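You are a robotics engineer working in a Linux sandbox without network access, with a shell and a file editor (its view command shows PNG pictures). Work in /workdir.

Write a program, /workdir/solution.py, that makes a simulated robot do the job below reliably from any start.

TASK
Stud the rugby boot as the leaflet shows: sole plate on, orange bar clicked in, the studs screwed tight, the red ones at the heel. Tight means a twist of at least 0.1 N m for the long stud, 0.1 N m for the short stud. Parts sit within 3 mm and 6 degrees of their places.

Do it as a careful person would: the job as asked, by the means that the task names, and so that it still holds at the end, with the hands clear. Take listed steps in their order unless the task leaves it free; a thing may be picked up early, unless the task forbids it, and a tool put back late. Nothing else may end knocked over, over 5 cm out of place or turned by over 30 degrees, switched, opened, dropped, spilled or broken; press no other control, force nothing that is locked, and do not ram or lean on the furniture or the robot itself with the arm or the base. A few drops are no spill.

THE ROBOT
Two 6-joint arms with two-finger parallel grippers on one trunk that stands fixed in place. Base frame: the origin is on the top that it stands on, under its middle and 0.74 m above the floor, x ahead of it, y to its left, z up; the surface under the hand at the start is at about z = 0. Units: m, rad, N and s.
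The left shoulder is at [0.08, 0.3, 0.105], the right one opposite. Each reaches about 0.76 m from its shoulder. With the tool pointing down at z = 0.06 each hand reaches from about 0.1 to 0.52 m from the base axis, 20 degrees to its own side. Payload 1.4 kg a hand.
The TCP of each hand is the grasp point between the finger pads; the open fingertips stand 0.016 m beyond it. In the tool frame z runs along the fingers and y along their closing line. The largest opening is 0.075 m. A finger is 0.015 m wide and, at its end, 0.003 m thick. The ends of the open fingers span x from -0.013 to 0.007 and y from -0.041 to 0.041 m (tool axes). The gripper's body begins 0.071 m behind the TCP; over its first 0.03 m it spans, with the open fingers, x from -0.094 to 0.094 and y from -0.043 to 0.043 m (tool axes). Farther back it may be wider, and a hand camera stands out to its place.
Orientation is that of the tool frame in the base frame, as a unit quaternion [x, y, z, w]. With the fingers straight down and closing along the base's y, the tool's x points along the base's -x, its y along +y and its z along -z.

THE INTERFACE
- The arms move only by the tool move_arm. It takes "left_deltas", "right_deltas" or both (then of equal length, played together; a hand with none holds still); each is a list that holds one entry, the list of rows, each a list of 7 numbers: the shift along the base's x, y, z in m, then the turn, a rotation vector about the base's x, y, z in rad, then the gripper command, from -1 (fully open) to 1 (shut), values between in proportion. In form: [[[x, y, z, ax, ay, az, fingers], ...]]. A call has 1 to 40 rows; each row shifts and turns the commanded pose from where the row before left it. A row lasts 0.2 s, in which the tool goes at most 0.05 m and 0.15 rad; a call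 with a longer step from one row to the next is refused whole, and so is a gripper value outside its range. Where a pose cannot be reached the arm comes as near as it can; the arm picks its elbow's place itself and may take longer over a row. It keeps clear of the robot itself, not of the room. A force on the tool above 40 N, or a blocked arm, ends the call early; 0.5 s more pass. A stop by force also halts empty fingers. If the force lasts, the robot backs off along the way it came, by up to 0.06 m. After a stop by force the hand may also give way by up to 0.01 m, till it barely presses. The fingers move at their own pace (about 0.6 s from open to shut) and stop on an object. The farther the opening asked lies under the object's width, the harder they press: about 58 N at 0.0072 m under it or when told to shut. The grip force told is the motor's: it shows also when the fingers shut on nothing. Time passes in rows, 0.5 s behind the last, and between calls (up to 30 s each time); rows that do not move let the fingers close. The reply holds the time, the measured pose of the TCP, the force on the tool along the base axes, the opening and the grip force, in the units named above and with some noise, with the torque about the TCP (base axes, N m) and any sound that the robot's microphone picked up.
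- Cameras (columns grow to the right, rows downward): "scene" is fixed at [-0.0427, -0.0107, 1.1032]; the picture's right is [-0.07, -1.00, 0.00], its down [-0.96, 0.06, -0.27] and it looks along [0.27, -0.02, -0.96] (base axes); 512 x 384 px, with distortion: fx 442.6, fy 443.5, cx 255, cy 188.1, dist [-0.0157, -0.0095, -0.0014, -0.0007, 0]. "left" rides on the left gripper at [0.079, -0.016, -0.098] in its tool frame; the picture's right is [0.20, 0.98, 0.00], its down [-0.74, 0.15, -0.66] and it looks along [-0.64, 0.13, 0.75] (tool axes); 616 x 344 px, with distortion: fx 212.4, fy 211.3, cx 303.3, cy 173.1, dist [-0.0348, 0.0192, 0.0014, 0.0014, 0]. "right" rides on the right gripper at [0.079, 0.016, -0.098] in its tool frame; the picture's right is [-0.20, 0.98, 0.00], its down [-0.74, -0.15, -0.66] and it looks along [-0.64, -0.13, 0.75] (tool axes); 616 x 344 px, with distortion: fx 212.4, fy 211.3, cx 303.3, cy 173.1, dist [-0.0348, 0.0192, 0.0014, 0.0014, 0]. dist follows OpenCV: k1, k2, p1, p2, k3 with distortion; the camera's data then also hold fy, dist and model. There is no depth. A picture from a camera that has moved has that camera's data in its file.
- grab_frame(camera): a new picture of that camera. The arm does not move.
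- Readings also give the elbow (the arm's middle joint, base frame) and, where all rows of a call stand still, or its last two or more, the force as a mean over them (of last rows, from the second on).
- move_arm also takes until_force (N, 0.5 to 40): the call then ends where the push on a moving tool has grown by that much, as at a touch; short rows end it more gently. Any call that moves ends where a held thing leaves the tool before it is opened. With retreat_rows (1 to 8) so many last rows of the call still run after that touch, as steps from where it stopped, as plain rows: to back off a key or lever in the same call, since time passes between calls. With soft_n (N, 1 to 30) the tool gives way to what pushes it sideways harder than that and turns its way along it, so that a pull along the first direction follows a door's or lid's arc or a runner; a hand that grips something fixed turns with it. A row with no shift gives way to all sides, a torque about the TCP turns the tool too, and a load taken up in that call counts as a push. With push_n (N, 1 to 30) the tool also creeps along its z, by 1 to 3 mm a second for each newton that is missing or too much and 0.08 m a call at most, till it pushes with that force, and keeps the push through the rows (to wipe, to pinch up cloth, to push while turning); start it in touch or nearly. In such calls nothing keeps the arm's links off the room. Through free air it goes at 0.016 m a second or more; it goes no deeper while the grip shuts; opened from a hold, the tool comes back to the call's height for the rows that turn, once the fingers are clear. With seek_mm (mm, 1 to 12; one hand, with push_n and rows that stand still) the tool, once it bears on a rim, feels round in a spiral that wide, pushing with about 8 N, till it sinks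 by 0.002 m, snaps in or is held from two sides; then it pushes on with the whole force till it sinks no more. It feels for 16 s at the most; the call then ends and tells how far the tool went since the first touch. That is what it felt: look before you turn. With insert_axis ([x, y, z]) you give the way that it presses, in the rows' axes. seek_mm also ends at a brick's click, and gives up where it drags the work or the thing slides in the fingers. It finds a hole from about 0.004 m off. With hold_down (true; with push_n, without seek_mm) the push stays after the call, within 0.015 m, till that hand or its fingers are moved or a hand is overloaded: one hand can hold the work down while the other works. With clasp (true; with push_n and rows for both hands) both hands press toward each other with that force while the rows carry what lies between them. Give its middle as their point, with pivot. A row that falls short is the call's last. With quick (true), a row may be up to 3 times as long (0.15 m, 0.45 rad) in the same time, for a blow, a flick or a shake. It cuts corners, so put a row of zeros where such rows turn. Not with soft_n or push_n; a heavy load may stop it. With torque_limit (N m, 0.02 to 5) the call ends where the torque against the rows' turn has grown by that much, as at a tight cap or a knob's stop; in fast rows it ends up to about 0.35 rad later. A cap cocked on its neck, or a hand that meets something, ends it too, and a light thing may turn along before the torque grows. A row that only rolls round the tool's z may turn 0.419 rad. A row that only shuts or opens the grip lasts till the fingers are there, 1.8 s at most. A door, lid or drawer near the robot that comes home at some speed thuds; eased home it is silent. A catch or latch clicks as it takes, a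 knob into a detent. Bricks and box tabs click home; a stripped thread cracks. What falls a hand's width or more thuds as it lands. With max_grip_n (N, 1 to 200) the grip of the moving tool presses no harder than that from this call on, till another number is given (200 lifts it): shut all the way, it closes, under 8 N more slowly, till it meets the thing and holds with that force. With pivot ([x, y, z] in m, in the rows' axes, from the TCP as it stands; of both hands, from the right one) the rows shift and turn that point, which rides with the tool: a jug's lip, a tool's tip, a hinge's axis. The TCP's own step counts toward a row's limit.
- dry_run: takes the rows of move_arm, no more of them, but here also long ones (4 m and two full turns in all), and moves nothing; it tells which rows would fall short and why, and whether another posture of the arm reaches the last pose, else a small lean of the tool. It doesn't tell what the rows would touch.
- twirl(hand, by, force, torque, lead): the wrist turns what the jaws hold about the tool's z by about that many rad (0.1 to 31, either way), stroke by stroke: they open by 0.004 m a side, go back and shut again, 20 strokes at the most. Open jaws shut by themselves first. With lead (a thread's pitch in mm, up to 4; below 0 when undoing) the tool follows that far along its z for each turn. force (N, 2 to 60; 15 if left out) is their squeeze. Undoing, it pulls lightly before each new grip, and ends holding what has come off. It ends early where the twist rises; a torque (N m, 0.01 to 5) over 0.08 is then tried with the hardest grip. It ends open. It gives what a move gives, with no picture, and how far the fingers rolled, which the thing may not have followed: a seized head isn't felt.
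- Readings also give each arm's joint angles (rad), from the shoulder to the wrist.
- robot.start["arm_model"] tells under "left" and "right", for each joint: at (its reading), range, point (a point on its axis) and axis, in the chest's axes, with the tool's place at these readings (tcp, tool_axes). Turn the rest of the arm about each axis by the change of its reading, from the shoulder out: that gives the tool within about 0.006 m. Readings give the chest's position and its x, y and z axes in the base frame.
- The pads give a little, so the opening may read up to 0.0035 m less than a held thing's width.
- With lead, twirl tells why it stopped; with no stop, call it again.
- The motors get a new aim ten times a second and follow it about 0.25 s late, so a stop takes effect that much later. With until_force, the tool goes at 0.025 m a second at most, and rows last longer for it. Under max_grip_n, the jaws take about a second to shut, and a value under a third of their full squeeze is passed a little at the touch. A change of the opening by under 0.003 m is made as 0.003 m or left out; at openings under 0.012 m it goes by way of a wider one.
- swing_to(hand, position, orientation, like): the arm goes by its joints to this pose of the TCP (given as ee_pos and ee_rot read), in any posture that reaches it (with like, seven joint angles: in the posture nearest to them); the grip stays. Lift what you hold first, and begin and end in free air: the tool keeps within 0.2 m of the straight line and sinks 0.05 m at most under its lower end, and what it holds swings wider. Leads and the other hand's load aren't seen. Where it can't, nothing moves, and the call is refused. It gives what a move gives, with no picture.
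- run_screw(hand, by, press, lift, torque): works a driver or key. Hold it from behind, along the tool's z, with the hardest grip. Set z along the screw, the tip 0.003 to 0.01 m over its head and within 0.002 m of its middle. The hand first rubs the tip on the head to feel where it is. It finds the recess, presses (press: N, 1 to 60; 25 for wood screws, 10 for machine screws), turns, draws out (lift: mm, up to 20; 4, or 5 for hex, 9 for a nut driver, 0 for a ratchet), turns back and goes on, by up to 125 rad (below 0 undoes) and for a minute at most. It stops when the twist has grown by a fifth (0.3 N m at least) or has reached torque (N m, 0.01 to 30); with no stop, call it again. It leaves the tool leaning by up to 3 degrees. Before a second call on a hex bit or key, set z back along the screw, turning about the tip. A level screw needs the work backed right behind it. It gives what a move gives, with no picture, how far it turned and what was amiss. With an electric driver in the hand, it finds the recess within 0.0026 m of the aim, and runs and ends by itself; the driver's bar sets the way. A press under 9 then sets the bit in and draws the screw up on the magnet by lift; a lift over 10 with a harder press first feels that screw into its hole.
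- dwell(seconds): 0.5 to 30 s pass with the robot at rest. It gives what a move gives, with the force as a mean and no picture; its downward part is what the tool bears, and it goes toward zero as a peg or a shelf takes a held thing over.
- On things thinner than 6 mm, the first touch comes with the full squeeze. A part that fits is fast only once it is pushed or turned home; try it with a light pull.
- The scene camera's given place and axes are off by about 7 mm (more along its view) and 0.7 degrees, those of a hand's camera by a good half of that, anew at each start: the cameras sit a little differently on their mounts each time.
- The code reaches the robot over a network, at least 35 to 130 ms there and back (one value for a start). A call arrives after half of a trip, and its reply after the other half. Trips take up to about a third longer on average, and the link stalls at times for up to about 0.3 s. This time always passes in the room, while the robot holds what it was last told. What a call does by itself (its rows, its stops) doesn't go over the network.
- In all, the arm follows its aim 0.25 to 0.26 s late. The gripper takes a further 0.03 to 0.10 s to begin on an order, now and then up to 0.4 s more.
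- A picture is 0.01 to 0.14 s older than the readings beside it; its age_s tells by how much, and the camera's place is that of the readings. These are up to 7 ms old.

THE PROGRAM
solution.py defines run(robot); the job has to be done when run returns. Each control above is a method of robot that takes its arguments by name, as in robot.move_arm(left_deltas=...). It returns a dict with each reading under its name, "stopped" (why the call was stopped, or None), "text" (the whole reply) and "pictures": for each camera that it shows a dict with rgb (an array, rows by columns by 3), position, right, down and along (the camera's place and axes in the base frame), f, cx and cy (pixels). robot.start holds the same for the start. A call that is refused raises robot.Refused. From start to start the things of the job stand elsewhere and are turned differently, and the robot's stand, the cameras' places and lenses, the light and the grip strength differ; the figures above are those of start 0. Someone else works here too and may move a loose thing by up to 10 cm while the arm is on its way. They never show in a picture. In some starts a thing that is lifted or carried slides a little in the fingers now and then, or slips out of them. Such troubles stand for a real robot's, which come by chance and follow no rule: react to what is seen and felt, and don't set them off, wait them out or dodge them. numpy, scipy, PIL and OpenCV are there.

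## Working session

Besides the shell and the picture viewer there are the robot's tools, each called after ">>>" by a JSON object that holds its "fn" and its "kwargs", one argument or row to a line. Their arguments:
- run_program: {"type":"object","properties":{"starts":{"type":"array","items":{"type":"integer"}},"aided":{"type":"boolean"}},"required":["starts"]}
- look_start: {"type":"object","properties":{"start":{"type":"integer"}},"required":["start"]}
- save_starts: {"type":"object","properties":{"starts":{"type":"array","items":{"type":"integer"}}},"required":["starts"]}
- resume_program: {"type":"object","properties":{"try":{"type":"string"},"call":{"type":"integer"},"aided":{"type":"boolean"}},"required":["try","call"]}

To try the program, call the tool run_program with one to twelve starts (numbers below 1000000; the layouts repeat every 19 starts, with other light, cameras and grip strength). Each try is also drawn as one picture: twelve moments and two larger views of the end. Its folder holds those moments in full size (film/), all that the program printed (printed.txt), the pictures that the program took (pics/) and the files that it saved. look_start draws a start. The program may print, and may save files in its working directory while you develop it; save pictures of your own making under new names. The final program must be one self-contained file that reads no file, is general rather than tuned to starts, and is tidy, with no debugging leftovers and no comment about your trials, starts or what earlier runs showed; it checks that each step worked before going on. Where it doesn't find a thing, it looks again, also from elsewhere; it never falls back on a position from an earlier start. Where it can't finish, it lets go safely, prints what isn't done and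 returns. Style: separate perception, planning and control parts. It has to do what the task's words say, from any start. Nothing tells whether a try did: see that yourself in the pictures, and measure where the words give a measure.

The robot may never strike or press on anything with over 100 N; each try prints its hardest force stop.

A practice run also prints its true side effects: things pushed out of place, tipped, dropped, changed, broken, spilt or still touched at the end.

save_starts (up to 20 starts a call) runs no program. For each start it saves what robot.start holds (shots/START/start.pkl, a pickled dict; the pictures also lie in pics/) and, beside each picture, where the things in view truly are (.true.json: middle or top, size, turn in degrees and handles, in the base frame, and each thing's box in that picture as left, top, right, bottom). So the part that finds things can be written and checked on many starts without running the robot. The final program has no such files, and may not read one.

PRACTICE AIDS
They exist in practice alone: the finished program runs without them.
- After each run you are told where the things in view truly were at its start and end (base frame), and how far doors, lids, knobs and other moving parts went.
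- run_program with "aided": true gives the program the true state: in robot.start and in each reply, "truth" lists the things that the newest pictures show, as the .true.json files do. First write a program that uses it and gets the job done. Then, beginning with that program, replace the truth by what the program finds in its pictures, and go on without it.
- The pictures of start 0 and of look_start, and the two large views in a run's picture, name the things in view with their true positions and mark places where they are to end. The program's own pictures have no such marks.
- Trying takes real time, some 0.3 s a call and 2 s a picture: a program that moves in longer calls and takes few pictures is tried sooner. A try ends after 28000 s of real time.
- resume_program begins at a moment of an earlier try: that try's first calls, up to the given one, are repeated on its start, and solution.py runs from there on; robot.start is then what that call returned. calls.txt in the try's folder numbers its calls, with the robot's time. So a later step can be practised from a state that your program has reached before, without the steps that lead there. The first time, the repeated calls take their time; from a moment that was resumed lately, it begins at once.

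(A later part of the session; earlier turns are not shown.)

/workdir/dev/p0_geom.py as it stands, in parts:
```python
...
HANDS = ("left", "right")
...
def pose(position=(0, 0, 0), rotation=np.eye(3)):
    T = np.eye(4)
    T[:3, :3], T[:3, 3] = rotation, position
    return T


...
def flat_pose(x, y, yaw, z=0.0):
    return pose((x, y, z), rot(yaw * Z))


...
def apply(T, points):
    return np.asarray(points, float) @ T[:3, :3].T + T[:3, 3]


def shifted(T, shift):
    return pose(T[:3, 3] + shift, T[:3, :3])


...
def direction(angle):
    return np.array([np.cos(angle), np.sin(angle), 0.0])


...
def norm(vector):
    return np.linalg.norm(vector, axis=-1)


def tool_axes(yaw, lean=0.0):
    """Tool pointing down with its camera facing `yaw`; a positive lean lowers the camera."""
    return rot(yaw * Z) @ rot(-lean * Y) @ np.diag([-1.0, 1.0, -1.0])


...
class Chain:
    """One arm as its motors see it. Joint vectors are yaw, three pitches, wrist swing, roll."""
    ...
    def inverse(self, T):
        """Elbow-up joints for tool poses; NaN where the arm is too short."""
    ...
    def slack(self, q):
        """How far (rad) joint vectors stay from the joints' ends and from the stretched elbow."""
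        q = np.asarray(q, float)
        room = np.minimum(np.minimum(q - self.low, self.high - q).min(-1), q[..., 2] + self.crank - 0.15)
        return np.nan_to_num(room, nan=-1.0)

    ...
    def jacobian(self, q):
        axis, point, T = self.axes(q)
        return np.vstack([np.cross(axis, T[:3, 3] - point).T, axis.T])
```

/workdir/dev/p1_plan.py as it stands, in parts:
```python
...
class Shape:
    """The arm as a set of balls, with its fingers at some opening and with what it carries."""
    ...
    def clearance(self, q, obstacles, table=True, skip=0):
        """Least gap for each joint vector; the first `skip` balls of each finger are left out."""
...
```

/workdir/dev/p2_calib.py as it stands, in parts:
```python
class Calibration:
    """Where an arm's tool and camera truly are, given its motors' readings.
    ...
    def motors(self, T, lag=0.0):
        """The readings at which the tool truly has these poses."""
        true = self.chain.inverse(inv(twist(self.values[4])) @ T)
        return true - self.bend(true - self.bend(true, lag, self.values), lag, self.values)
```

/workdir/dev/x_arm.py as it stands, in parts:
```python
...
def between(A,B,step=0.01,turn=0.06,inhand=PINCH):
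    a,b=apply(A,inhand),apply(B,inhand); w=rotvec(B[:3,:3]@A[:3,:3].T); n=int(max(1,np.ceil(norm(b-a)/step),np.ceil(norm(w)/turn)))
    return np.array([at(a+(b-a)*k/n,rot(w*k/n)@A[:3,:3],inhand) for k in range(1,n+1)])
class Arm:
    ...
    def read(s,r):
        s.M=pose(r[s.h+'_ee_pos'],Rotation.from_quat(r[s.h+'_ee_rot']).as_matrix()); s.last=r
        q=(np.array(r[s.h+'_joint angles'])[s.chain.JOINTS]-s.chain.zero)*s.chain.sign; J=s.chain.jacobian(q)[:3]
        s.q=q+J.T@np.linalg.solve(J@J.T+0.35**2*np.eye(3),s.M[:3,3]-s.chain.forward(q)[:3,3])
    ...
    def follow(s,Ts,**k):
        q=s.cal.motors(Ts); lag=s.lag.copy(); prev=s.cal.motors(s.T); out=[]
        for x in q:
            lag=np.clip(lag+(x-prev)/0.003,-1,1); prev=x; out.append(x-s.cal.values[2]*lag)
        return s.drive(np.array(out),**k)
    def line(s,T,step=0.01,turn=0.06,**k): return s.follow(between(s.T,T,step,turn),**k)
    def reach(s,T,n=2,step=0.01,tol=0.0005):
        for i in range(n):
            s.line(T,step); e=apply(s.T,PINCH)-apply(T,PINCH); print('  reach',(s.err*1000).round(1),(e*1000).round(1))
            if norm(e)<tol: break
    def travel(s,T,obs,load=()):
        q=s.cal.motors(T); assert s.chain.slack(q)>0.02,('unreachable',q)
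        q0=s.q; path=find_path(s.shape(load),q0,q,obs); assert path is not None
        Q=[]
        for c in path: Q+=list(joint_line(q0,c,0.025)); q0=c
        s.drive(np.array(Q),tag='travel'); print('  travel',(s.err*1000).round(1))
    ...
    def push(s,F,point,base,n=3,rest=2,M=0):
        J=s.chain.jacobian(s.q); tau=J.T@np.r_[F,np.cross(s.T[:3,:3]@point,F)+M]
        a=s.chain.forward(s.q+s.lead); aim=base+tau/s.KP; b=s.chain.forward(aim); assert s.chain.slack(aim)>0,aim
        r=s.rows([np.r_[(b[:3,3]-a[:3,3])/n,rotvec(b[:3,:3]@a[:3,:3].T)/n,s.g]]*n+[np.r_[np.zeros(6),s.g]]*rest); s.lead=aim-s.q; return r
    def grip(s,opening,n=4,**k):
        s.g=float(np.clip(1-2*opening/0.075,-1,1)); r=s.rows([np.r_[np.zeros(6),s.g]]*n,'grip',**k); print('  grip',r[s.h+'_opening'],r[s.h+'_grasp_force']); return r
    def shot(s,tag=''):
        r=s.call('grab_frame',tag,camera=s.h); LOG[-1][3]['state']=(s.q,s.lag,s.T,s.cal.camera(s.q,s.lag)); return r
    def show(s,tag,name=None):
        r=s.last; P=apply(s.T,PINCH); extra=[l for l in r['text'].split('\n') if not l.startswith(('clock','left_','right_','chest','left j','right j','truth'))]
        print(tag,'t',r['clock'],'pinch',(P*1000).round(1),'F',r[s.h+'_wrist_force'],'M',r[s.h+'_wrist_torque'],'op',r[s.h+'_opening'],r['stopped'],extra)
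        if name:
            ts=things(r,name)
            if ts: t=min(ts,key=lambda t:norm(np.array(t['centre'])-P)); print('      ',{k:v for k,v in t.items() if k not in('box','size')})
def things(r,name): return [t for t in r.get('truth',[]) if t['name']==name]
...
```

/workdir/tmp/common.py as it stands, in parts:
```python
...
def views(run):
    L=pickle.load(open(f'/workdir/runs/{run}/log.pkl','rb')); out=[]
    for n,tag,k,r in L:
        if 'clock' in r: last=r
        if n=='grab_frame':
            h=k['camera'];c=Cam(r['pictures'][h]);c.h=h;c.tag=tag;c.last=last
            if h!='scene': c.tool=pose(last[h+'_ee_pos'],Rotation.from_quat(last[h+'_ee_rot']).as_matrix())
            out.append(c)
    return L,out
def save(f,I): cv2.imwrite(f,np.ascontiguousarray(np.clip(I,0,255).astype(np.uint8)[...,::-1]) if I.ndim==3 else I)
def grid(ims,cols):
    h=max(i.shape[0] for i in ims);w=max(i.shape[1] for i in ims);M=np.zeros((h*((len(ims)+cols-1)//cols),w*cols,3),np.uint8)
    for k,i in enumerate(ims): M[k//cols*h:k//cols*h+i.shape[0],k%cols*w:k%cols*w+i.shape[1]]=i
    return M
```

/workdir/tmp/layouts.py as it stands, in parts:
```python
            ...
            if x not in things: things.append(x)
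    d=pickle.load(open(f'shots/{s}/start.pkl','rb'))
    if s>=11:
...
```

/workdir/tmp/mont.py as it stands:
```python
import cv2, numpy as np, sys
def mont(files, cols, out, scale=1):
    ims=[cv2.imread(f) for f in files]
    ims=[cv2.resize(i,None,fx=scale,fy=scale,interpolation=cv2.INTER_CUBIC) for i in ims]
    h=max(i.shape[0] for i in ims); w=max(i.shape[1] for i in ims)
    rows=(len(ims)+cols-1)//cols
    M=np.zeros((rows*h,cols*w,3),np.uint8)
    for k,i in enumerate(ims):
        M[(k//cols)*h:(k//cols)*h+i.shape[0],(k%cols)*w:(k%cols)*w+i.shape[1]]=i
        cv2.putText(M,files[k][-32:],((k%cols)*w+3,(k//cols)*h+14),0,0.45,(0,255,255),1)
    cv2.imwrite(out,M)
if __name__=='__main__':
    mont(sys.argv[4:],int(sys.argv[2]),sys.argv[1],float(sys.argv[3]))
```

View /workdir/tmp/a.png

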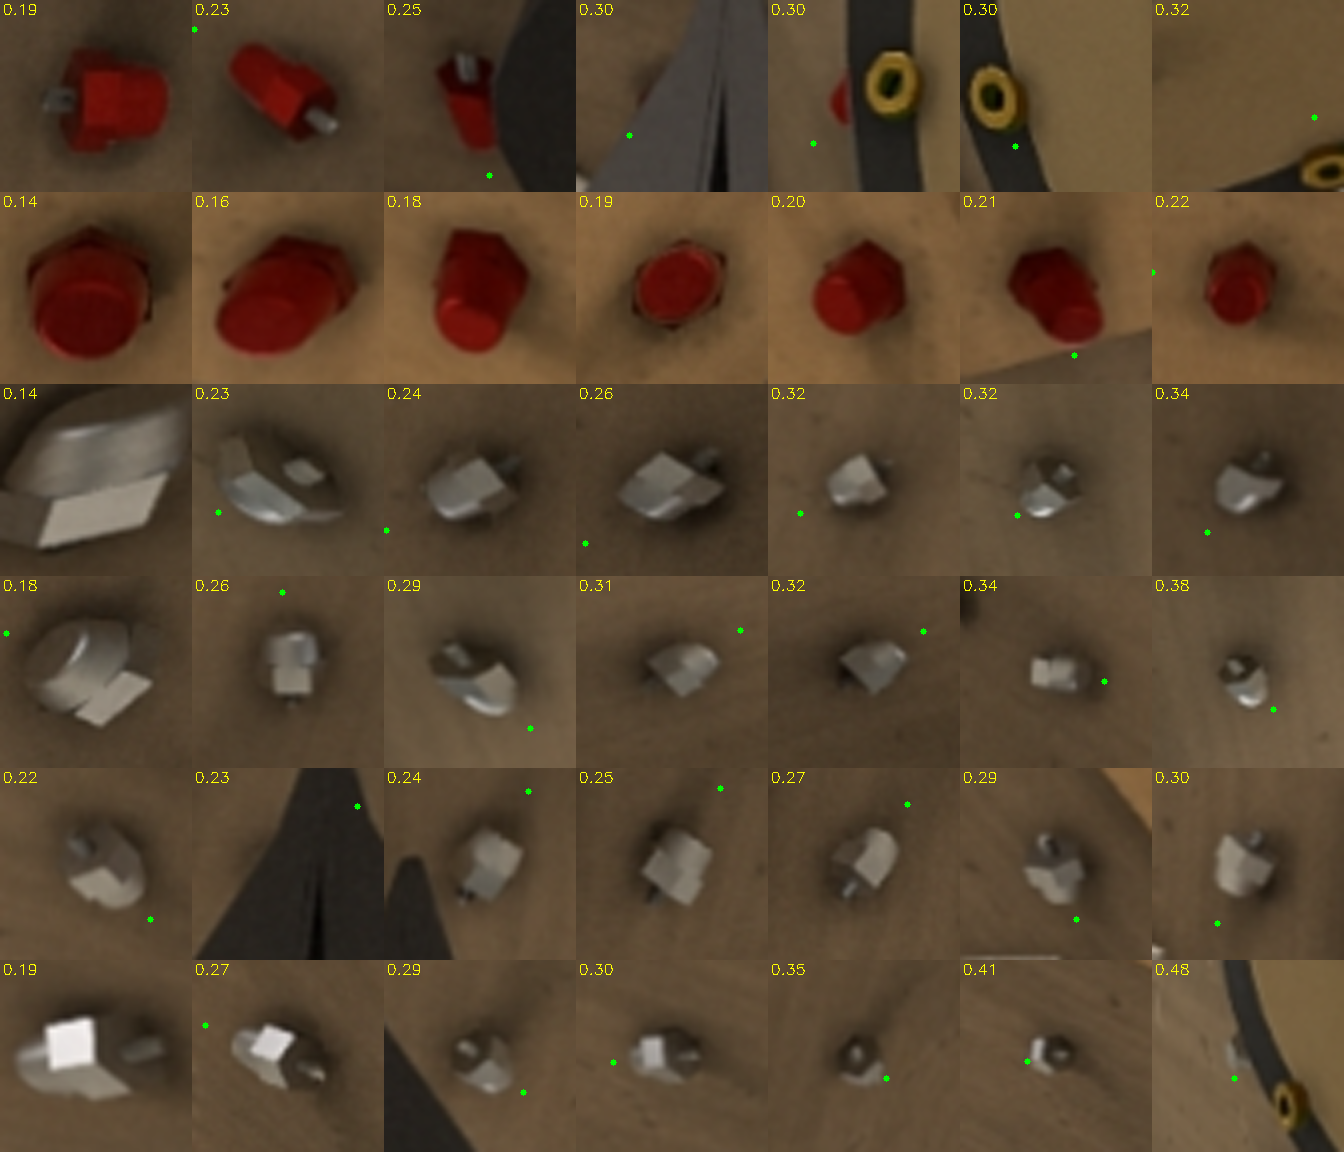

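```bash
cd /workdir && cat > tmp/k.py <<'E'
exec(open('/workdir/tmp/common.py').read())
for f in ('p1_plan','p2_calib','cal0','x_arm'): exec(open(f'/workdir/dev/{f}.py').read())
CH={h:Chain(MODEL[h],np.array([0,0,0.105])) for h in HANDS}
E
cat > tmp/s2.py <<'E'
exec(open('/workdir/tmp/k.py').read())
B=flat_pose(0.37,0,-np.pi/2,0.143)
obs=[Box(B,(-0.15,-0.055,-0.1),(0.15,0.05,0.0)),Box(pose(),(-0.1,-0.06,0),(0.07,0.06,1))]
G=np.array([-0.004,0,0.008])
for h in HANDS:
  ch=CH[h]; sh=Shape(ch,np.array(MOUNT[h])[:3,3],0.017)
  for beta in (-0.7,-0.85,0.6):
    print(h,beta)
    for H in apply(B,HOLES):
        s=''
        for yaw in np.radians(np.arange(-180,180,10)):
            q=ch.inverse(at(H+0.012*Z,tool_axes(yaw,beta),G)); k=ch.slack(q)
            s+='.' if k<0.03 else ('c' if sh.clearance(q,obs)[0]<0 else str(min(9,int(k*20))))
        print('  ',H[:2].round(3),s)
print(' '*17,''.join('|' if y%90==0 else ' ' for y in range(-180,180,10)))
ch=CH['right']; sh=Shape(ch,np.array(MOUNT['right'])[:3,3],0.035)
for lean in (0,0.4,0.85):
  print('pick lean',lean)
  for r in (0.15,0.2,0.25,0.3,0.35,0.4,0.45,0.5,0.55,0.6):
    s=''
    for yaw in np.radians(np.arange(-180,180,10)):
        q=ch.inverse(at((0.06+r,-0.3,0.009),tool_axes(yaw,lean),G)); k=ch.slack(q)
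        s+='.' if k<0.03 else ('c' if sh.clearance(q,[],skip=4)[0]<0 else str(min(9,int(k*20))))
    print('   %.2f         '%r,s)
E
python tmp/s2.py
```

```text
left -0.7
   [0.391 0.107] ..16cc...................1450.......
   [0.349 0.107] ..473....................265........
   [ 0.397 -0.035] .15......................cc.........
   [ 0.338 -0.035] .43.....................cc..........
   [ 0.388 -0.095] .3.......................c..........
   [ 0.339 -0.095] 14......................cc..........
left -0.85
   [0.391 0.107] ..ccc....................c561.......
   [0.349 0.107] ..47c....................c66........
   [ 0.397 -0.035] .cc......................cc.........
   [ 0.338 -0.035] .54.....................cc..........
   [ 0.388 -0.095] .c......................cc..........
   [ 0.339 -0.095] 16......................cc..........
left 0.6
   [0.391 0.107] ........368999999999863.............
   [0.349 0.107] .......2479999999999852.............
   [ 0.397 -0.035] ........479999999974................
   [ 0.338 -0.035] ......147999999999741...............
   [ 0.388 -0.095] ........1689999986..................
   [ 0.339 -0.095] .......369999999973.................
right -0.7
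   [0.391 0.107] ...........c.......................3
   [0.349 0.107] 1..........cc......................3
   [ 0.397 -0.035] .........ccc.....................c3.
   [ 0.338 -0.035] ..........ccc....................372
   [ 0.388 -0.095] .........451....................c62.
   [ 0.339 -0.095] .........473....................265.
right -0.85
   [0.391 0.107] ...........c.......................c
   [0.349 0.107] 0..........cc......................6
   [ 0.397 -0.035] .........ccc.....................cc.
   [ 0.338 -0.035] ..........ccc....................383
   [ 0.388 -0.095] .........ccc....................ccc.
   [ 0.339 -0.095] .........ccc....................2660
right 0.6
   [0.391 0.107] ...................279999973........
   [0.349 0.107] ..................168999999851......
   [ 0.397 -0.035] ...............258999999999740......
   [ 0.338 -0.035] ...............2579999999999741.....
   [ 0.388 -0.095] ..............2589999999999630......
   [ 0.339 -0.095] ..............2479999999999852......
                  |        |        |        |        
pick lean 0
   0.15          .....0489999999999cccc9999999840....
   0.20          ......3699999999999999999999963.....
   0.25          ......2599999999999999999999952.....
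   0.30          ......1589999999999999999999851.....
   0.35          ......1589999999999999999999851.....
   0.40          ......1489998888877788888999841.....
   0.45          ......0477665544433344455667740.....
   0.50          ......04320...............02340.....
   0.55          ....................................
   0.60          ....................................
pick lean 0.4
   0.15          ........15988776cccccc7788951.......
   0.20          ........2699999988cc899999962.......
   0.25          ........379999999999999999973.......
   0.30          ........379999999999999999973.......
   0.35          ........479999999999999999974.......
   0.40          .......04899999999999999999840......
   0.45          .......04689999999999999998640......
   0.50          .........1479999999999999741........
   0.55          ..............468898864.............
   0.60          ....................................
pick lean 0.85
   0.15          ............3543cc.ccc453...........
   0.20          ...........487532cccc35784..........
   0.25          ..........27996533233569972.........
   0.30          ..........49999765556799994.........
   0.35          .........1599999999999999951........
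   0.40          .........2799999999999999972........
   0.45          .........2799999999999999972........
   0.50          ..........49999999999999994.........
   0.55          ...........599999999999995..........
   0.60          .............89999999998............
```

```bash
cd /workdir && cat > tmp/s2.py <<'E'
exec(open('/workdir/tmp/k.py').read())
B=flat_pose(0.37,0,-np.pi/2,0.143)
obs=[Box(B,(-0.15,-0.055,-0.1),(0.15,0.05,0.0)),Box(B,(-0.15,-0.09,-0.143),(0.15,0.06,-0.12)),Box(pose(),(-0.1,-0.06,0),(0.07,0.06,1))]
G=np.array([-0.002,0,0.010])
for h in HANDS[1:]:
  ch=CH[h]; sh=Shape(ch,np.array(MOUNT[h])[:3,3],0.017)
  for beta in (0.96,1.1,1.3,1.5):
    print(h,beta)
    for H in apply(B,HOLES):
        s=''
        for yaw in np.radians(np.arange(-180,180,10)):
            q=ch.inverse(at(H+0.010*Z,tool_axes(yaw,beta),G)); k=ch.slack(q)
            s+='.' if k<0.03 else ('c' if sh.clearance(q,obs)[0]<0 else str(min(9,int(k*20))))
        print('   %6.3f %6.3f'%tuple(H[:2]),s)
print(' '*16,''.join('|' if y%90==0 else ' ' for y in range(-180,180,10)))
ch=CH['right']; sh=Shape(ch,np.array(MOUNT['right'])[:3,3],0.035)
for lean in (-0.2,-0.4,-0.55):
  print('pick lean',lean)
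  for r in (0.1,0.15,0.2,0.25,0.3,0.35,0.4,0.45,0.5,0.55):
    s=''
    for yaw in np.radians(np.arange(-180,180,10)):
        q=ch.inverse(at((0.06+r,-0.3,0.009),tool_axes(yaw,lean),G)); k=ch.slack(q)
        s+='.' if k<0.03 else ('c' if sh.clearance(q,[],skip=4)[0]<0 else str(min(9,int(k*20))))
    print('   %.2f         '%r,s)
E
python tmp/s2.py
```

```text
right 0.96
    0.391  0.107 .................6999999cccccc......
    0.349  0.107 .................599999999ccccc.....
    0.397 -0.035 ...............599999999c99992......
    0.338 -0.035 ...............289999999999996......
    0.388 -0.095 ..............399999999999995.......
    0.339 -0.095 ...............699999999999972......
right 1.1
    0.391  0.107 .................9999999cccccc......
    0.349  0.107 .................899999999ccccc.....
    0.397 -0.035 ...............599999999cc9992......
    0.338 -0.035 ...............189999999999997......
    0.388 -0.095 ..............299999999999995.......
    0.339 -0.095 ...............59999999999997.......
right 1.3
    0.391  0.107 .................6899999cccccc4.....
    0.349  0.107 .................579999999ccccc.....
    0.397 -0.035 ...............458999999cc975.......
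    0.338 -0.035 ................46999999999854......
    0.388 -0.095 ...............46999999999754.......
    0.339 -0.095 ...............35799887899854.......
right 1.5
    0.391  0.107 .................3699999cccccc0.....
    0.349  0.107 .................158999999ccccc.....
    0.397 -0.035 ................2699998cccccc.......
    0.338 -0.035 ................0369765667ccc.......
    0.388 -0.095 ...............0379766678951........
    0.339 -0.095 ................147544345752........
                 |        |        |        |        
pick lean -0.2
   0.10          ...ccccccc899999cccccccc998ccccccc..
   0.15          ....c678999999999999999999999876c...
   0.20          .....369999999999999999999999963....
   0.25          .....158999999999888999999999851....
   0.30          ......4799999887777777889999974.....
   0.35          ......3799987765544455677899973.....
   0.40          ......2699865422100012245689962.....
   0.45          ......2686420...........0246862.....
   0.50          ......1541.................1451.....
   0.55          ......1.......................1.....
pick lean -0.4
   0.10          ..ccccccc89998888cccccccc998ccccccc.
   0.15          ...cc578999999888777888999999875cc..
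   0.20          ....26999999987766666778999999962...
   0.25          .....389999987655444556789999983....
   0.30          .....269999865432222234568999962....
   0.35          .....0589986431.......1346899850....
   0.40          ......4898631...........1368984.....
   0.45          ......37852...............25873.....
   0.50          ......265...................562.....
   0.55          ......21.....................12.....
pick lean -0.55
   0.10          .cccccccc998887777ccccccc899cccccccc
   0.15          ..ccc578999887766656667788999875ccc.
   0.20          ....46899998765544444556789999864...
   0.25          ....15999997653322122335679999951...
   0.30          .....3799986421.......1246899973....
   0.35          .....16999641...........14699961....
   0.40          ......499741.............147994.....
   0.45          ......4884.................4884.....
   0.50          ......375...................573.....
   0.55          ......24.....................42.....
```

```bash
cd /workdir && sed -n '60,70p' runs/016_start0/calls.txt | cut -c1-150; tail -3 runs/015_start0/calls.txt; tail -8 runs/015_start0/printed.txt | cut -c1-200; python - <<'E'
import pickle
L=pickle.load(open('/workdir/runs/016_start0/log.pkl','rb'))
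print(len(L),L[0][3]['clock'],L[0][3]['left_ee_pos'])
E
cat > dev/x11.py <<'E'
def near(r,name,P): return min(things(r,name),key=lambda t:norm(np.array(t['centre'])-P))
def one(L,R,obs,name,C,yaw,tilt,half,alpha,H,byaw,Lpose):
    axis=direction(yaw)*np.cos(tilt)-np.sin(tilt)*Z      # towards the cone
    S=np.array(C)-half*axis                               # seat
    A=tool_axes(yaw,-alpha); hexc=S+0.0045*axis
    BACK=np.array([-0.008,0,0.016])
    T=at(hexc,A,np.array([-0.004,0,0.009])); T[2,3]+=0.002-apply(T,BACK)[2]
    R.g=0.0
    R.travel(shifted(T,0.06*Z),obs); R.shot()
    R.reach(shifted(T,0.015*Z),1); R.shot()
    R.reach(T,3); R.shot(); R.show('at stud',name)
    R.grip(0); R.shot(); R.show('gripped',name)
    inhand=apply(inv(R.T),S); inhand[1]=0; print('inhand',inhand)
    R.reach(shifted(T,0.06*Z),1);R.shot();R.show('lifted',name)
    beta=np.pi/2-alpha+tilt
    A=tool_axes(byaw,beta)
    R.travel(at(H+0.07*Z,A,inhand),obs); R.shot(); R.show('over',name); print('hole',H,apply(R.T,inhand))
    L.travel(Lpose,obs)
    R.reach(at(H+0.03*Z,A,inhand),1); R.shot()
    R.reach(at(H+0.011*Z,A,inhand),4); R.shot(); L.shot(); R.show('near',name); print(apply(R.T,inhand))
    R.line(at(H-0.001*Z,A,inhand),0.002,free=False); R.shot(); L.shot(); R.show('down',name); print(apply(R.T,inhand))
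    P=apply(R.T,inhand)
    R.follow(between(at(P,R.T[:3,:3],inhand),at(H+0.002*Z,tool_axes(byaw-0.5,beta),inhand),0.01,0.05,inhand),free=False); R.shot(); L.shot(); R.show('turned',name); print(apply(R.T,inhand))
    base=R.q.copy(); R.push(3*Z,inhand,base); R.show('pull',name); print(apply(R.T,inhand))
    R.push(0*Z,inhand,base); R.grip(0.035); R.shot(); L.shot(); R.show('open',name)
    R.line(shifted(R.T,0.06*Z))
def work(robot,L,R,obs):
    obs=[o for o,t in zip(obs,[0,0,0]+TRUTH0) if not t or t['name'] not in('sole plate','torsion bar')]
    L.g=1; J=L.chain.jacobian(L.q); L.lead=(J.T@np.r_[0,0,-14,0,0,0])/L.KP
    L.line(shifted(L.T,0.04*Z)); L.travel(pose((0.3,0.4,0.2),tool_axes(0,0.3)),obs)
    B=shifted(OBJ0['boot'],0.0014*Z)
    H=apply(B,HOLES[0])
    one(L,R,obs,'long stud',(0.43,-0.173,0.009),np.radians(2),np.radians(10),0.007,0.22,H,0.5,pose(H+(0.0,0.10,0.05),tool_axes(-1.3,0.3)))
    H=apply(B,HOLES[2])
    one(L,R,obs,'short stud',(0.428,-0.287,0.0085),np.radians(61),0,0.005,0.45,H,0.5,pose(H+(0.0,0.10,0.06),tool_axes(-1.3,0.3)))
E
./mkx dev/x11.py
```

```text
60 100.6 s grab_frame
61 101.6 s move_arm
62 103.2 s move_arm
63 104.7 s move_arm
64 106.3 s move_arm
65 107.8 s move_arm
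66 109.4 s move_arm
67 111.0 s move_arm
68 113.0 s move_arm
69 117.7 s move_arm
70 123.7 s move_arm
78 128.2 s move_arm
79 129.8 s move_arm
80 131.4 s move_arm
  File "solution.py", line 381, in call
    r=getattr(s.r,name)(**k); LOG.append((name,tag,k,r))
           ~~~~~~~~~~~~^^
Refused: row 1 steps farther than a row can; nothing moved
18 111.0 [0.3673, 0.0344, 0.172]
```

>>> {"fn": "resume_program", "kwargs": {
  "try": "016_start0",
  "call": 67,
  "aided": true
}}

```text
start 0: the program crashed; ended at 118 s after 2 calls; force stops 0; side effects: none; picture: runs/021_start0/film.png
truly, at the start (base frame, m): sole plate middle [0.509, 0.336, 0.015], turned -9.0 degrees; torsion bar middle [0.256, 0.108, 0.007], turned 61.0 degrees; long stud middle [0.43, -0.173, 0.009], turned 2.0 degrees; long stud middle [0.293, -0.332, 0.022], turned -90.0 degrees; short stud middle [0.152, -0.091, 0.009], turned -133.0 degrees; short stud middle [0.154, -0.168, 0.009], turned -71.0 degrees; short stud middle [0.428, -0.287, 0.009], turned 61.0 degrees; short stud middle [0.482, -0.372, 0.009], turned -43.0 degrees; stud holder middle [0.32, -0.28, 0.008], turned -90.0 degrees; sole plate rest middle [0.51, 0.34, 0.006], turned -9.0 degrees; leaflet middle [0.616, -0.069, 0.133], turned -104.0 degrees
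truly, at the end (base frame, m): sole plate middle [0.367, 0.0, 0.14], turned -90.0 degrees; torsion bar middle [0.369, 0.037, 0.145], turned 90.0 degrees; long stud middle [0.43, -0.173, 0.009], turned 2.0 degrees; long stud middle [0.293, -0.332, 0.022], turned -90.0 degrees; short stud middle [0.152, -0.091, 0.009], turned -133.0 degrees; short stud middle [0.154, -0.168, 0.009], turned -71.0 degrees; short stud middle [0.428, -0.287, 0.009], turned 61.0 degrees; short stud middle [0.482, -0.372, 0.009], turned -43.0 degrees; stud holder middle [0.32, -0.28, 0.008], turned -90.0 degrees; sole plate rest middle [0.51, 0.34, 0.006], turned -9.0 degrees; leaflet middle [0.616, -0.069, 0.133], turned -104.0 degrees
  travel [-2.7  6.8  1.9 -0.6  2.5  5.5]
Traceback (most recent call last):
  File "solution.py", line 441, in run
    try: work(robot,Arm(robot,'left'),Arm(robot,'right'),room(robot.start,flat_pose(0.37,0,-np.pi/2)))
         ~~~~^^^^^^^^^^^^^^^^^^^^^^^^^^^^^^^^^^^^^^^^^^^^^^^^^^^^^^^^^^^^^^^^^^^^^^^^^^^^^^^^^^^^^^^^^
  File "solution.py", line 475, in work
    one(L,R,obs,'long stud',(0.43,-0.173,0.009),np.radians(2),np.radians(10),0.007,0.22,H,0.5,pose(H+(0.0,0.10,0.05),tool_axes(-1.3,0.3)))
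    ~~~^^^^^^^^^^^^^^^^^^^^^^^^^^^^^^^^^^^^^^^^^^^^^^^^^^^^^^^^^^^^^^^^^^^^^^^^^^^^^^^^^^^^^^^^^^^^^^^^^^^^^^^^^^^^^^^^^^^^^^^^^^^^^^^^^^^
  File "solution.py", line 451, in one
    R.travel(shifted(T,0.06*Z),obs); R.shot()
    ~~~~~~~~^^^^^^^^^^^^^^^^^^^^^^^
  File "solution.py", line 409, in travel
    q=s.cal.motors(T); assert s.chain.slack(q)>0.02,('unreachable',q)
                              ^^^^^^^^^^^^^^^^^^^^^
AssertionError: ('unreachable', array([ 0.2995,  0.8748,  0.8141,  1.6385,  0.0333, -0.2491]))
```

```bash
cd /workdir && python - <<'E'
s=open('dev/x11.py').read()
s=s.replace("R.travel(shifted(T,0.06*Z),obs); R.shot()","UP=at(apply(T,PINCH)+0.05*Z,tool_axes(yaw,-alpha+0.2)); R.travel(UP,obs); R.shot()")
s=s.replace("R.reach(shifted(T,0.06*Z),1)","R.reach(UP,1)").replace("0.007,0.22,H","0.007,0.15,H")
open('dev/x11.py','w').write(s)
E
./mkx dev/x11.py; cat > tmp/s3.py <<'E'
exec(open('/workdir/tmp/k.py').read())
for h,T in (('right',at((0.43,-0.173,0.022),tool_axes(0.03,-0.15))),('right',at((0.428,-0.287,0.022),tool_axes(1.06,-0.45))),('right',at((0.428,-0.287,0.06),tool_axes(1.06,-0.25))),('left',pose((0.39,0.207,0.193),tool_axes(-1.3,0.3))),('left',pose((0.397,0.065,0.203),tool_axes(-1.3,0.3)))):
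    c=Calibration(CH[h],np.array(MOUNT[h]));c.values=np.array(CAL0[h]);q=c.motors(T);print(q,CH[h].slack(q))
E
python tmp/s3.py
```

```text
[ 0.303   0.8038  1.1036  1.3509  0.0169 -0.2609] 0.18499183866181212
[ 0.2768  0.8046  1.2266  1.4127 -0.3399  0.7406] 0.12318801629680354
[ 0.2244  0.622   1.2914  1.3699 -0.2111  0.8291] 0.16603462135775038
[-0.2757  0.2334  1.2708  1.4476 -0.2246 -1.0327] 0.08831629264561403
[-0.6172  0.5587  0.7593  1.5512 -0.163  -0.6874] -0.015278323732119459
```

```bash
cd /workdir && sed -i 's/tool_axes(-1.3,0.3)/tool_axes(-1.3,0.5)/g' dev/x11.py && ./mkx dev/x11.py
```

```text
(no output)
```

>>> {"fn": "resume_program", "kwargs": {
  "try": "016_start0",
  "call": 67,
  "aided": true
}}

```text
start 0: the program ran to its end; ended at 202 s after 72 calls; force stops 0; side effects: none; picture: runs/022_start0/film.png
truly, at the start (base frame, m): sole plate middle [0.509, 0.336, 0.015], turned -9.0 degrees; torsion bar middle [0.256, 0.108, 0.007], turned 61.0 degrees; long stud middle [0.43, -0.173, 0.009], turned 2.0 degrees; long stud middle [0.293, -0.332, 0.022], turned -90.0 degrees; short stud middle [0.152, -0.091, 0.009], turned -133.0 degrees; short stud middle [0.154, -0.168, 0.009], turned -71.0 degrees; short stud middle [0.428, -0.287, 0.009], turned 61.0 degrees; short stud middle [0.482, -0.372, 0.009], turned -43.0 degrees; stud holder middle [0.32, -0.28, 0.008], turned -90.0 degrees; sole plate rest middle [0.51, 0.34, 0.006], turned -9.0 degrees; leaflet middle [0.616, -0.069, 0.133], turned -104.0 degrees
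truly, at the end (base frame, m): sole plate middle [0.366, 0.0, 0.14], turned -90.0 degrees; torsion bar middle [0.369, 0.037, 0.145], turned 90.0 degrees; long stud middle [0.373, 0.105, 0.151], turned -11.0 degrees; long stud middle [0.293, -0.332, 0.022], turned -90.0 degrees; short stud middle [0.152, -0.091, 0.009], turned -133.0 degrees; short stud middle [0.154, -0.168, 0.009], turned -71.0 degrees; short stud middle [0.397, -0.037, 0.153], turned -150.0 degrees; short stud middle [0.482, -0.372, 0.009], turned -43.0 degrees; leaflet middle [0.633, -0.07, 0.133], turned -101.0 degrees; stud holder middle [0.32, -0.28, 0.008], turned -90.0 degrees; sole plate rest middle [0.51, 0.34, 0.006], turned -9.0 degrees
 [0.428, -0.287, 0.009], 'yaw': 61.0, 'tilt': 90, 'foot_top_z': [0.0, 0.017]}
  grip 0.0183 58.4
gripped t 172.6 pinch [ 429.8 -288.     8.2] F [-9.7, -2.1, 2.1] M [-0.06, 0.01, 0.01] op 0.0183 None []
       {'name': 'short stud', 'centre': [0.43, -0.287, 0.009], 'yaw': 164.0, 'tilt': 90, 'foot_top_z': [0.0, 0.017]}
inhand [0.0026 0.     0.0118]
  reach [ -1.5  26.6  16.1 -19.3   2.4   1.3] [ -1.   -0.4 -13.3]
lifted t 174.8 pinch [ 425.7 -289.8   46.7] F [9.5, 3.3, -1.1] M [-0.09, -0.04, -0.05] op 0.018 None []
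       {'name': 'short stud', 'centre': [0.426, -0.29, 0.046], 'yaw': -110.0, 'tilt': 80, 'foot_top_z': [0.035, 0.057]}
  travel [  2.8   8.  -14.   12.1 -17.1  -1.1]
over t 180.9 pinch [399.7 -39.5 218.8] F [3.3, 3.7, 4.0] M [-0.16, 0.05, -0.05] op 0.018 None []
       {'name': 'short stud', 'centre': [0.4, -0.038, 0.218], 'yaw': -152.0, 'tilt': 1, 'foot_top_z': [0.206, 0.23]}
hole [ 0.3966 -0.0375  0.143 ] [ 0.3994 -0.0398  0.2138]
  travel [-3.1 -1.5 -2.3 15.2 -5.2 -5.1]
  reach [ 0.8 -3.8  5.3 -6.2 -5.  -5.9] [-0.1 -0.5  0.5]
  reach [ 1.   1.4  3.  -3.9 -0.2  1.3] [-0.1  0.2 -1.1]
  reach [-0.   1.  -1.4 -5.1  0.4  1.8] [-0.8  2.9  1.1]
  reach [ 1.3  0.  -0.4 -5.2  6.9 -0.7] [-0.4  2.   1.1]
  reach [ 1.   0.  -0.4  5.9 -5.5  1. ] [-0.3 -1.  -0.9]
near t 189.5 pinch [396.6 -38.2 158.1] F [2.9, 2.9, -0.4] M [0.13, -0.04, 0.07] op 0.018 None []
       {'name': 'short stud', 'centre': [0.397, -0.037, 0.157], 'yaw': -151.0, 'tilt': 1, 'foot_top_z': [0.145, 0.169]}
[ 0.3963 -0.0384  0.1531]
down t 191.5 pinch [396.  -38.4 153.5] F [-4.5, -0.3, 6.9] M [-0.27, 0.15, -0.28] op 0.0171 None []
       {'name': 'short stud', 'centre': [0.397, -0.037, 0.153], 'yaw': -135.0, 'tilt': 0, 'foot_top_z': [0.141, 0.165]}
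[ 0.3956 -0.0385  0.1485]
turned t 194.4 pinch [397.9 -38.6 154.2] F [-1.7, -6.2, -1.1] M [-0.11, 0.13, 0.11] op 0.0159 None []
       {'name': 'short stud', 'centre': [0.397, -0.037, 0.153], 'yaw': -151.0, 'tilt': 0, 'foot_top_z': [0.141, 0.165]}
[ 0.3976 -0.0387  0.1492]
pull t 196.1 pinch [398.8 -39.3 155.5] F [0.2, -1.0, -2.5] M [0.12, -0.03, 0.01] op 0.0159 None []
       {'name': 'short stud', 'centre': [0.397, -0.037, 0.153], 'yaw': -150.0, 'tilt': 0, 'foot_top_z': [0.141, 0.165]}
[ 0.3985 -0.0393  0.1505]
  grip 0.0348 0.1
open t 199.2 pinch [398.2 -38.9 154.9] F [1.8, 0.6, 1.3] M [-0.01, 0.07, 0.01] op 0.0348 None []
       {'name': 'short stud', 'centre': [0.397, -0.037, 0.153], 'yaw': -150.0, 'tilt': 0, 'foot_top_z': [0.141, 0.165]}
```

```bash
cd /workdir && head -42 runs/022_start0/printed.txt | cut -c1-200; ls runs/022_start0/pics | grep png | tr '\n' ' '; python tmp/mont.py tmp/a.png 3 1 $(ls runs/022_start0/pics/*.png | tail -15)
```

```text
  travel [ 4.3  7.  -0.2  3.1 -1.5 -1.5]
  travel [ 3.3 -0.9 -8.2  7.3 -1.9  1.2]
  reach [  0.9 -12.1   3.1   8.3  -0.1  -4.2] [-2.  -0.1  4.4]
  reach [  1.5 -13.4   4.1  16.2   1.2  -4.2] [-3.9 -0.2  5.4]
  reach [-0.6 -0.6 -2.9 -6.8 -6.5  0.8] [ 2.7 -0.4  0.1]
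  reach [ 0.5  6.8 -2.8  0.4 -1.6 -3.7] [ 1.  -2.5 -1.9]
at stud t 124.7 pinch [ 426.4 -175.6    6.9] F [-1.6, -1.0, 6.5] M [-0.09, -0.19, 0.0] op 0.0378 None []
       {'name': 'long stud', 'centre': [0.43, -0.173, 0.009], 'yaw': 2.0, 'tilt': 100, 'foot_top_z': [-0.002, 0.019]}
  grip 0.0186 58.6
gripped t 126.3 pinch [ 425.9 -174.6    6.7] F [-2.0, -0.9, 6.1] M [-0.06, -0.09, 0.03] op 0.0186 None []
       {'name': 'long stud', 'centre': [0.43, -0.172, 0.009], 'yaw': 1.0, 'tilt': 100, 'foot_top_z': [-0.002, 0.019]}
inhand [0.0013 0.     0.0069]
  reach [ -7.2  33.1  10.4 -28.7   2.1   6.7] [  3.4  -1.7 -15.2]
lifted t 128.4 pinch [ 428.8 -174.9   43.7] F [9.9, 2.8, 1.4] M [0.07, 0.09, 0.04] op 0.0183 None []
       {'name': 'long stud', 'centre': [0.432, -0.174, 0.045], 'yaw': 170.0, 'tilt': 89, 'foot_top_z': [0.036, 0.054]}
  travel [-1.4 -7.4  0.9  6.1 11.9  8.3]
over t 136.8 pinch [391.1 107.3 218.3] F [-0.6, 0.2, 3.4] M [-0.07, 0.08, 0.09] op 0.0183 None []
       {'name': 'long stud', 'centre': [0.39, 0.107, 0.222], 'yaw': -150.0, 'tilt': 0, 'foot_top_z': [0.208, 0.236]}
hole [0.391  0.1044 0.143 ] [0.3885 0.1058 0.2149]
  travel [  3.7  -3.3   0.3 -15.7  -5.7  -0.5]
  reach [  2.8   2.3  -2.2  -6.3 -13.8   2.9] [ 0.4 -0.6  1.2]
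  reach [  1.1  -1.7  -1.7 -15.1   1.2   0.8] [-0.2  1.2  4.9]
  reach [  1.9   0.2  -1.2 -16.6   4.2   0.9] [-0.9  2.2  4.1]
  reach [  1.1   0.3  -1.1 -16.6   5.   -0.2] [-0.5  1.9  4. ]
  reach [  1.   -0.9  -0.7 -14.3   5.   -0.2] [-0.6  1.7  3.9]
near t 146.1 pinch [393.  107.5 161.3] F [-1.2, 2.0, 3.9] M [-0.26, 0.09, -0.18] op 0.0183 None []
       {'name': 'long stud', 'centre': [0.391, 0.107, 0.165], 'yaw': -151.0, 'tilt': 2, 'foot_top_z': [0.151, 0.18]}
[0.3904 0.1061 0.1579]
down t 148.8 pinch [393.  107.4 162. ] F [-2.4, 0.2, 6.5] M [-0.31, 0.18, -0.09] op 0.0183 None []
       {'name': 'long stud', 'centre': [0.391, 0.107, 0.167], 'yaw': -151.0, 'tilt': 3, 'foot_top_z': [0.152, 0.182]}
[0.3905 0.1061 0.1585]
turned t 151.8 pinch [397.9 101.2 152.4] F [-0.7, -7.4, 3.4] M [0.05, -0.03, 0.1] op 0.0183 None []
       {'name': 'long stud', 'centre': [0.396, 0.102, 0.157], 'yaw': 179.0, 'tilt': 2, 'foot_top_z': [0.142, 0.171]}
[0.3949 0.1013 0.1492]
pull t 153.5 pinch [400.6  98.8 153.9] F [0.6, 0.9, -1.3] M [0.02, -0.05, 0.01] op 0.0183 None []
       {'name': 'long stud', 'centre': [0.396, 0.101, 0.157], 'yaw': 179.0, 'tilt': 5, 'foot_top_z': [0.142, 0.172]}
[0.3975 0.0992 0.1507]
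  grip 0.0351 0.0
open t 156.6 pinch [400.3 100.7 153.3] F [1.0, 2.4, 2.2] M [-0.01, 0.16, -0.13] op 0.0351 None []
       {'name': 'long stud', 'centre': [0.39, 0.109, 0.154], 'yaw': -174.0, 'tilt': 41, 'foot_top_z': [0.135, 0.173]}
  travel [  -4.1   -1.6  -20.7   14.6   -7.6 -103.1]
  reach [  0.4   2.8 -13.7   4.1   8.1   1.6] [1.9 2.  0.8]
095_right.png 097_right.png 102_right.png 104_right.png 106_right.png 109_right.png 112_right.png 118_right.png 119_left.png 121_right.png 122_left.png 125_right.png 126_left.png 130_right.png 131_left.png 135_right.png 137_right.png 141_right.png 143_right.png 145_right.png 148_right.png 152_right.png 157_right.png 158_left.png 160_right.png 161_left.png 163_right.png 164_left.png 169_right.png 170_left.png 
```

View /workdir/tmp/a.png

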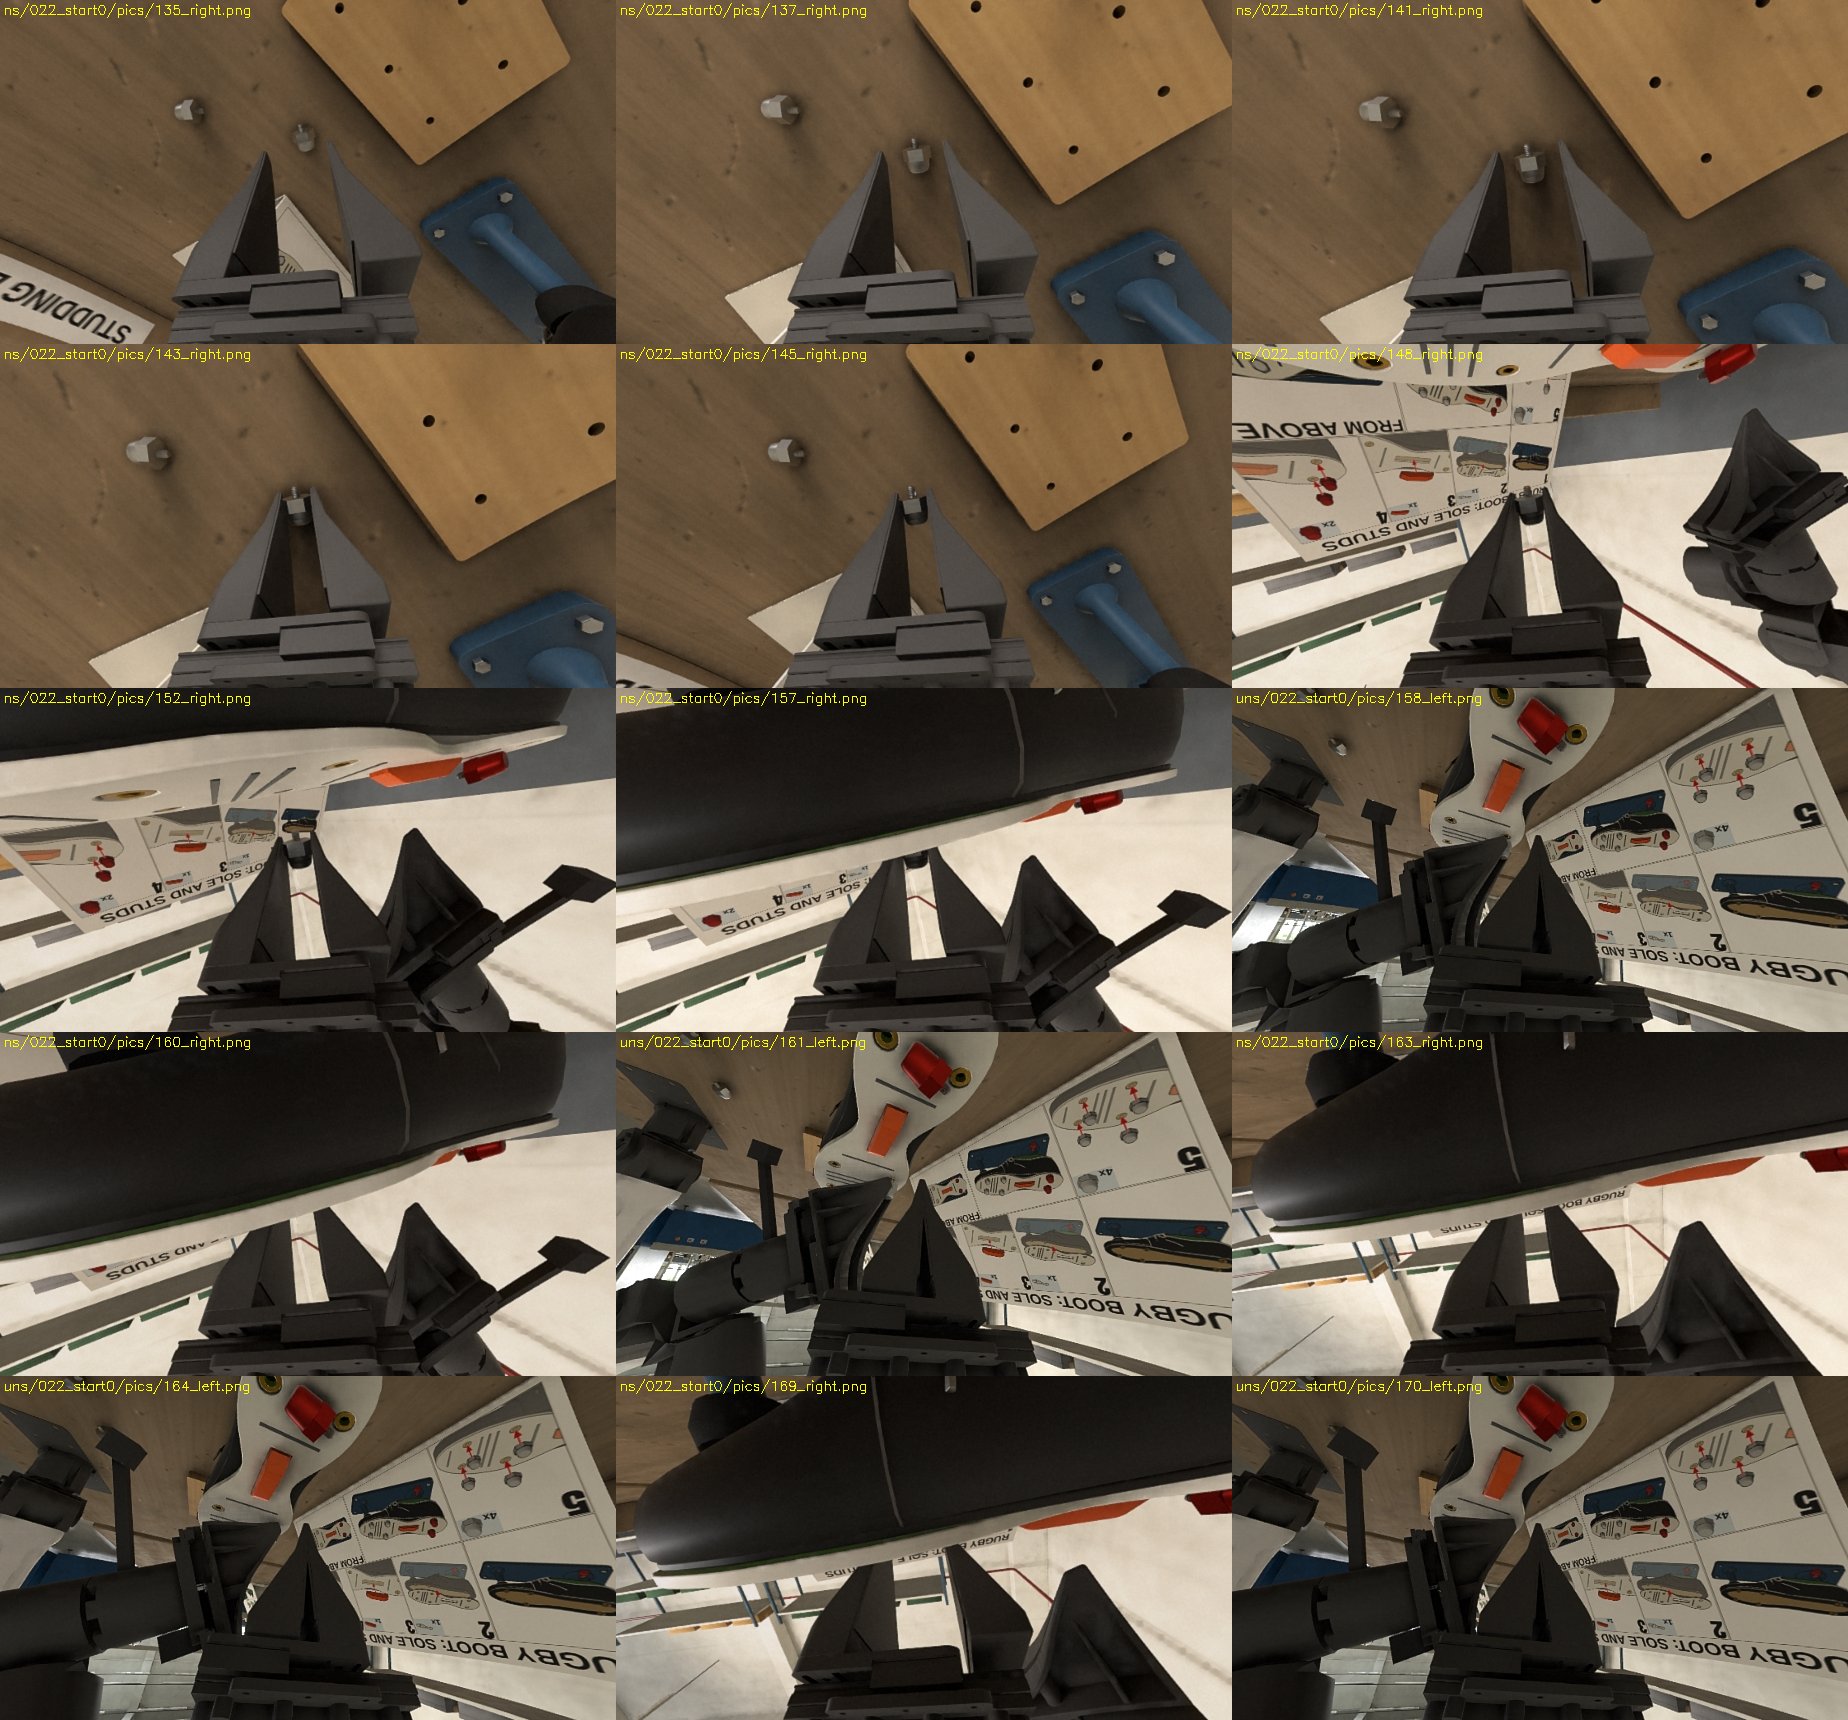

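```bash
cd /workdir
cat > tmp/s4.py <<'E'
exec(open('/workdir/tmp/common.py').read())
ims=[]
for s,h in ((3,'right'),(5,'left')):
    st=pickle.load(open(f'shots/{s}/start.pkl','rb')); I=st['pictures'][h]['rgb'].astype(float)
    I=255*(I/255)**0.7
    J=cv2.resize(I[120:290,130:480],None,fx=4,fy=4,interpolation=cv2.INTER_CUBIC)
    for x in range(140,480,20): cv2.putText(J,str(x),((x-130)*4-12,12),0,0.4,(255,255,0)); cv2.line(J,((x-130)*4+2,14),((x-130)*4+2,22),(255,255,0))
    for y in range(140,290,20): cv2.putText(J,str(y),(0,(y-120)*4+6),0,0.4,(255,255,0))
    ims.append(J)
save('tmp/a.png',grid(ims,1))
E
python tmp/s4.py
```

```text
(no output)
```

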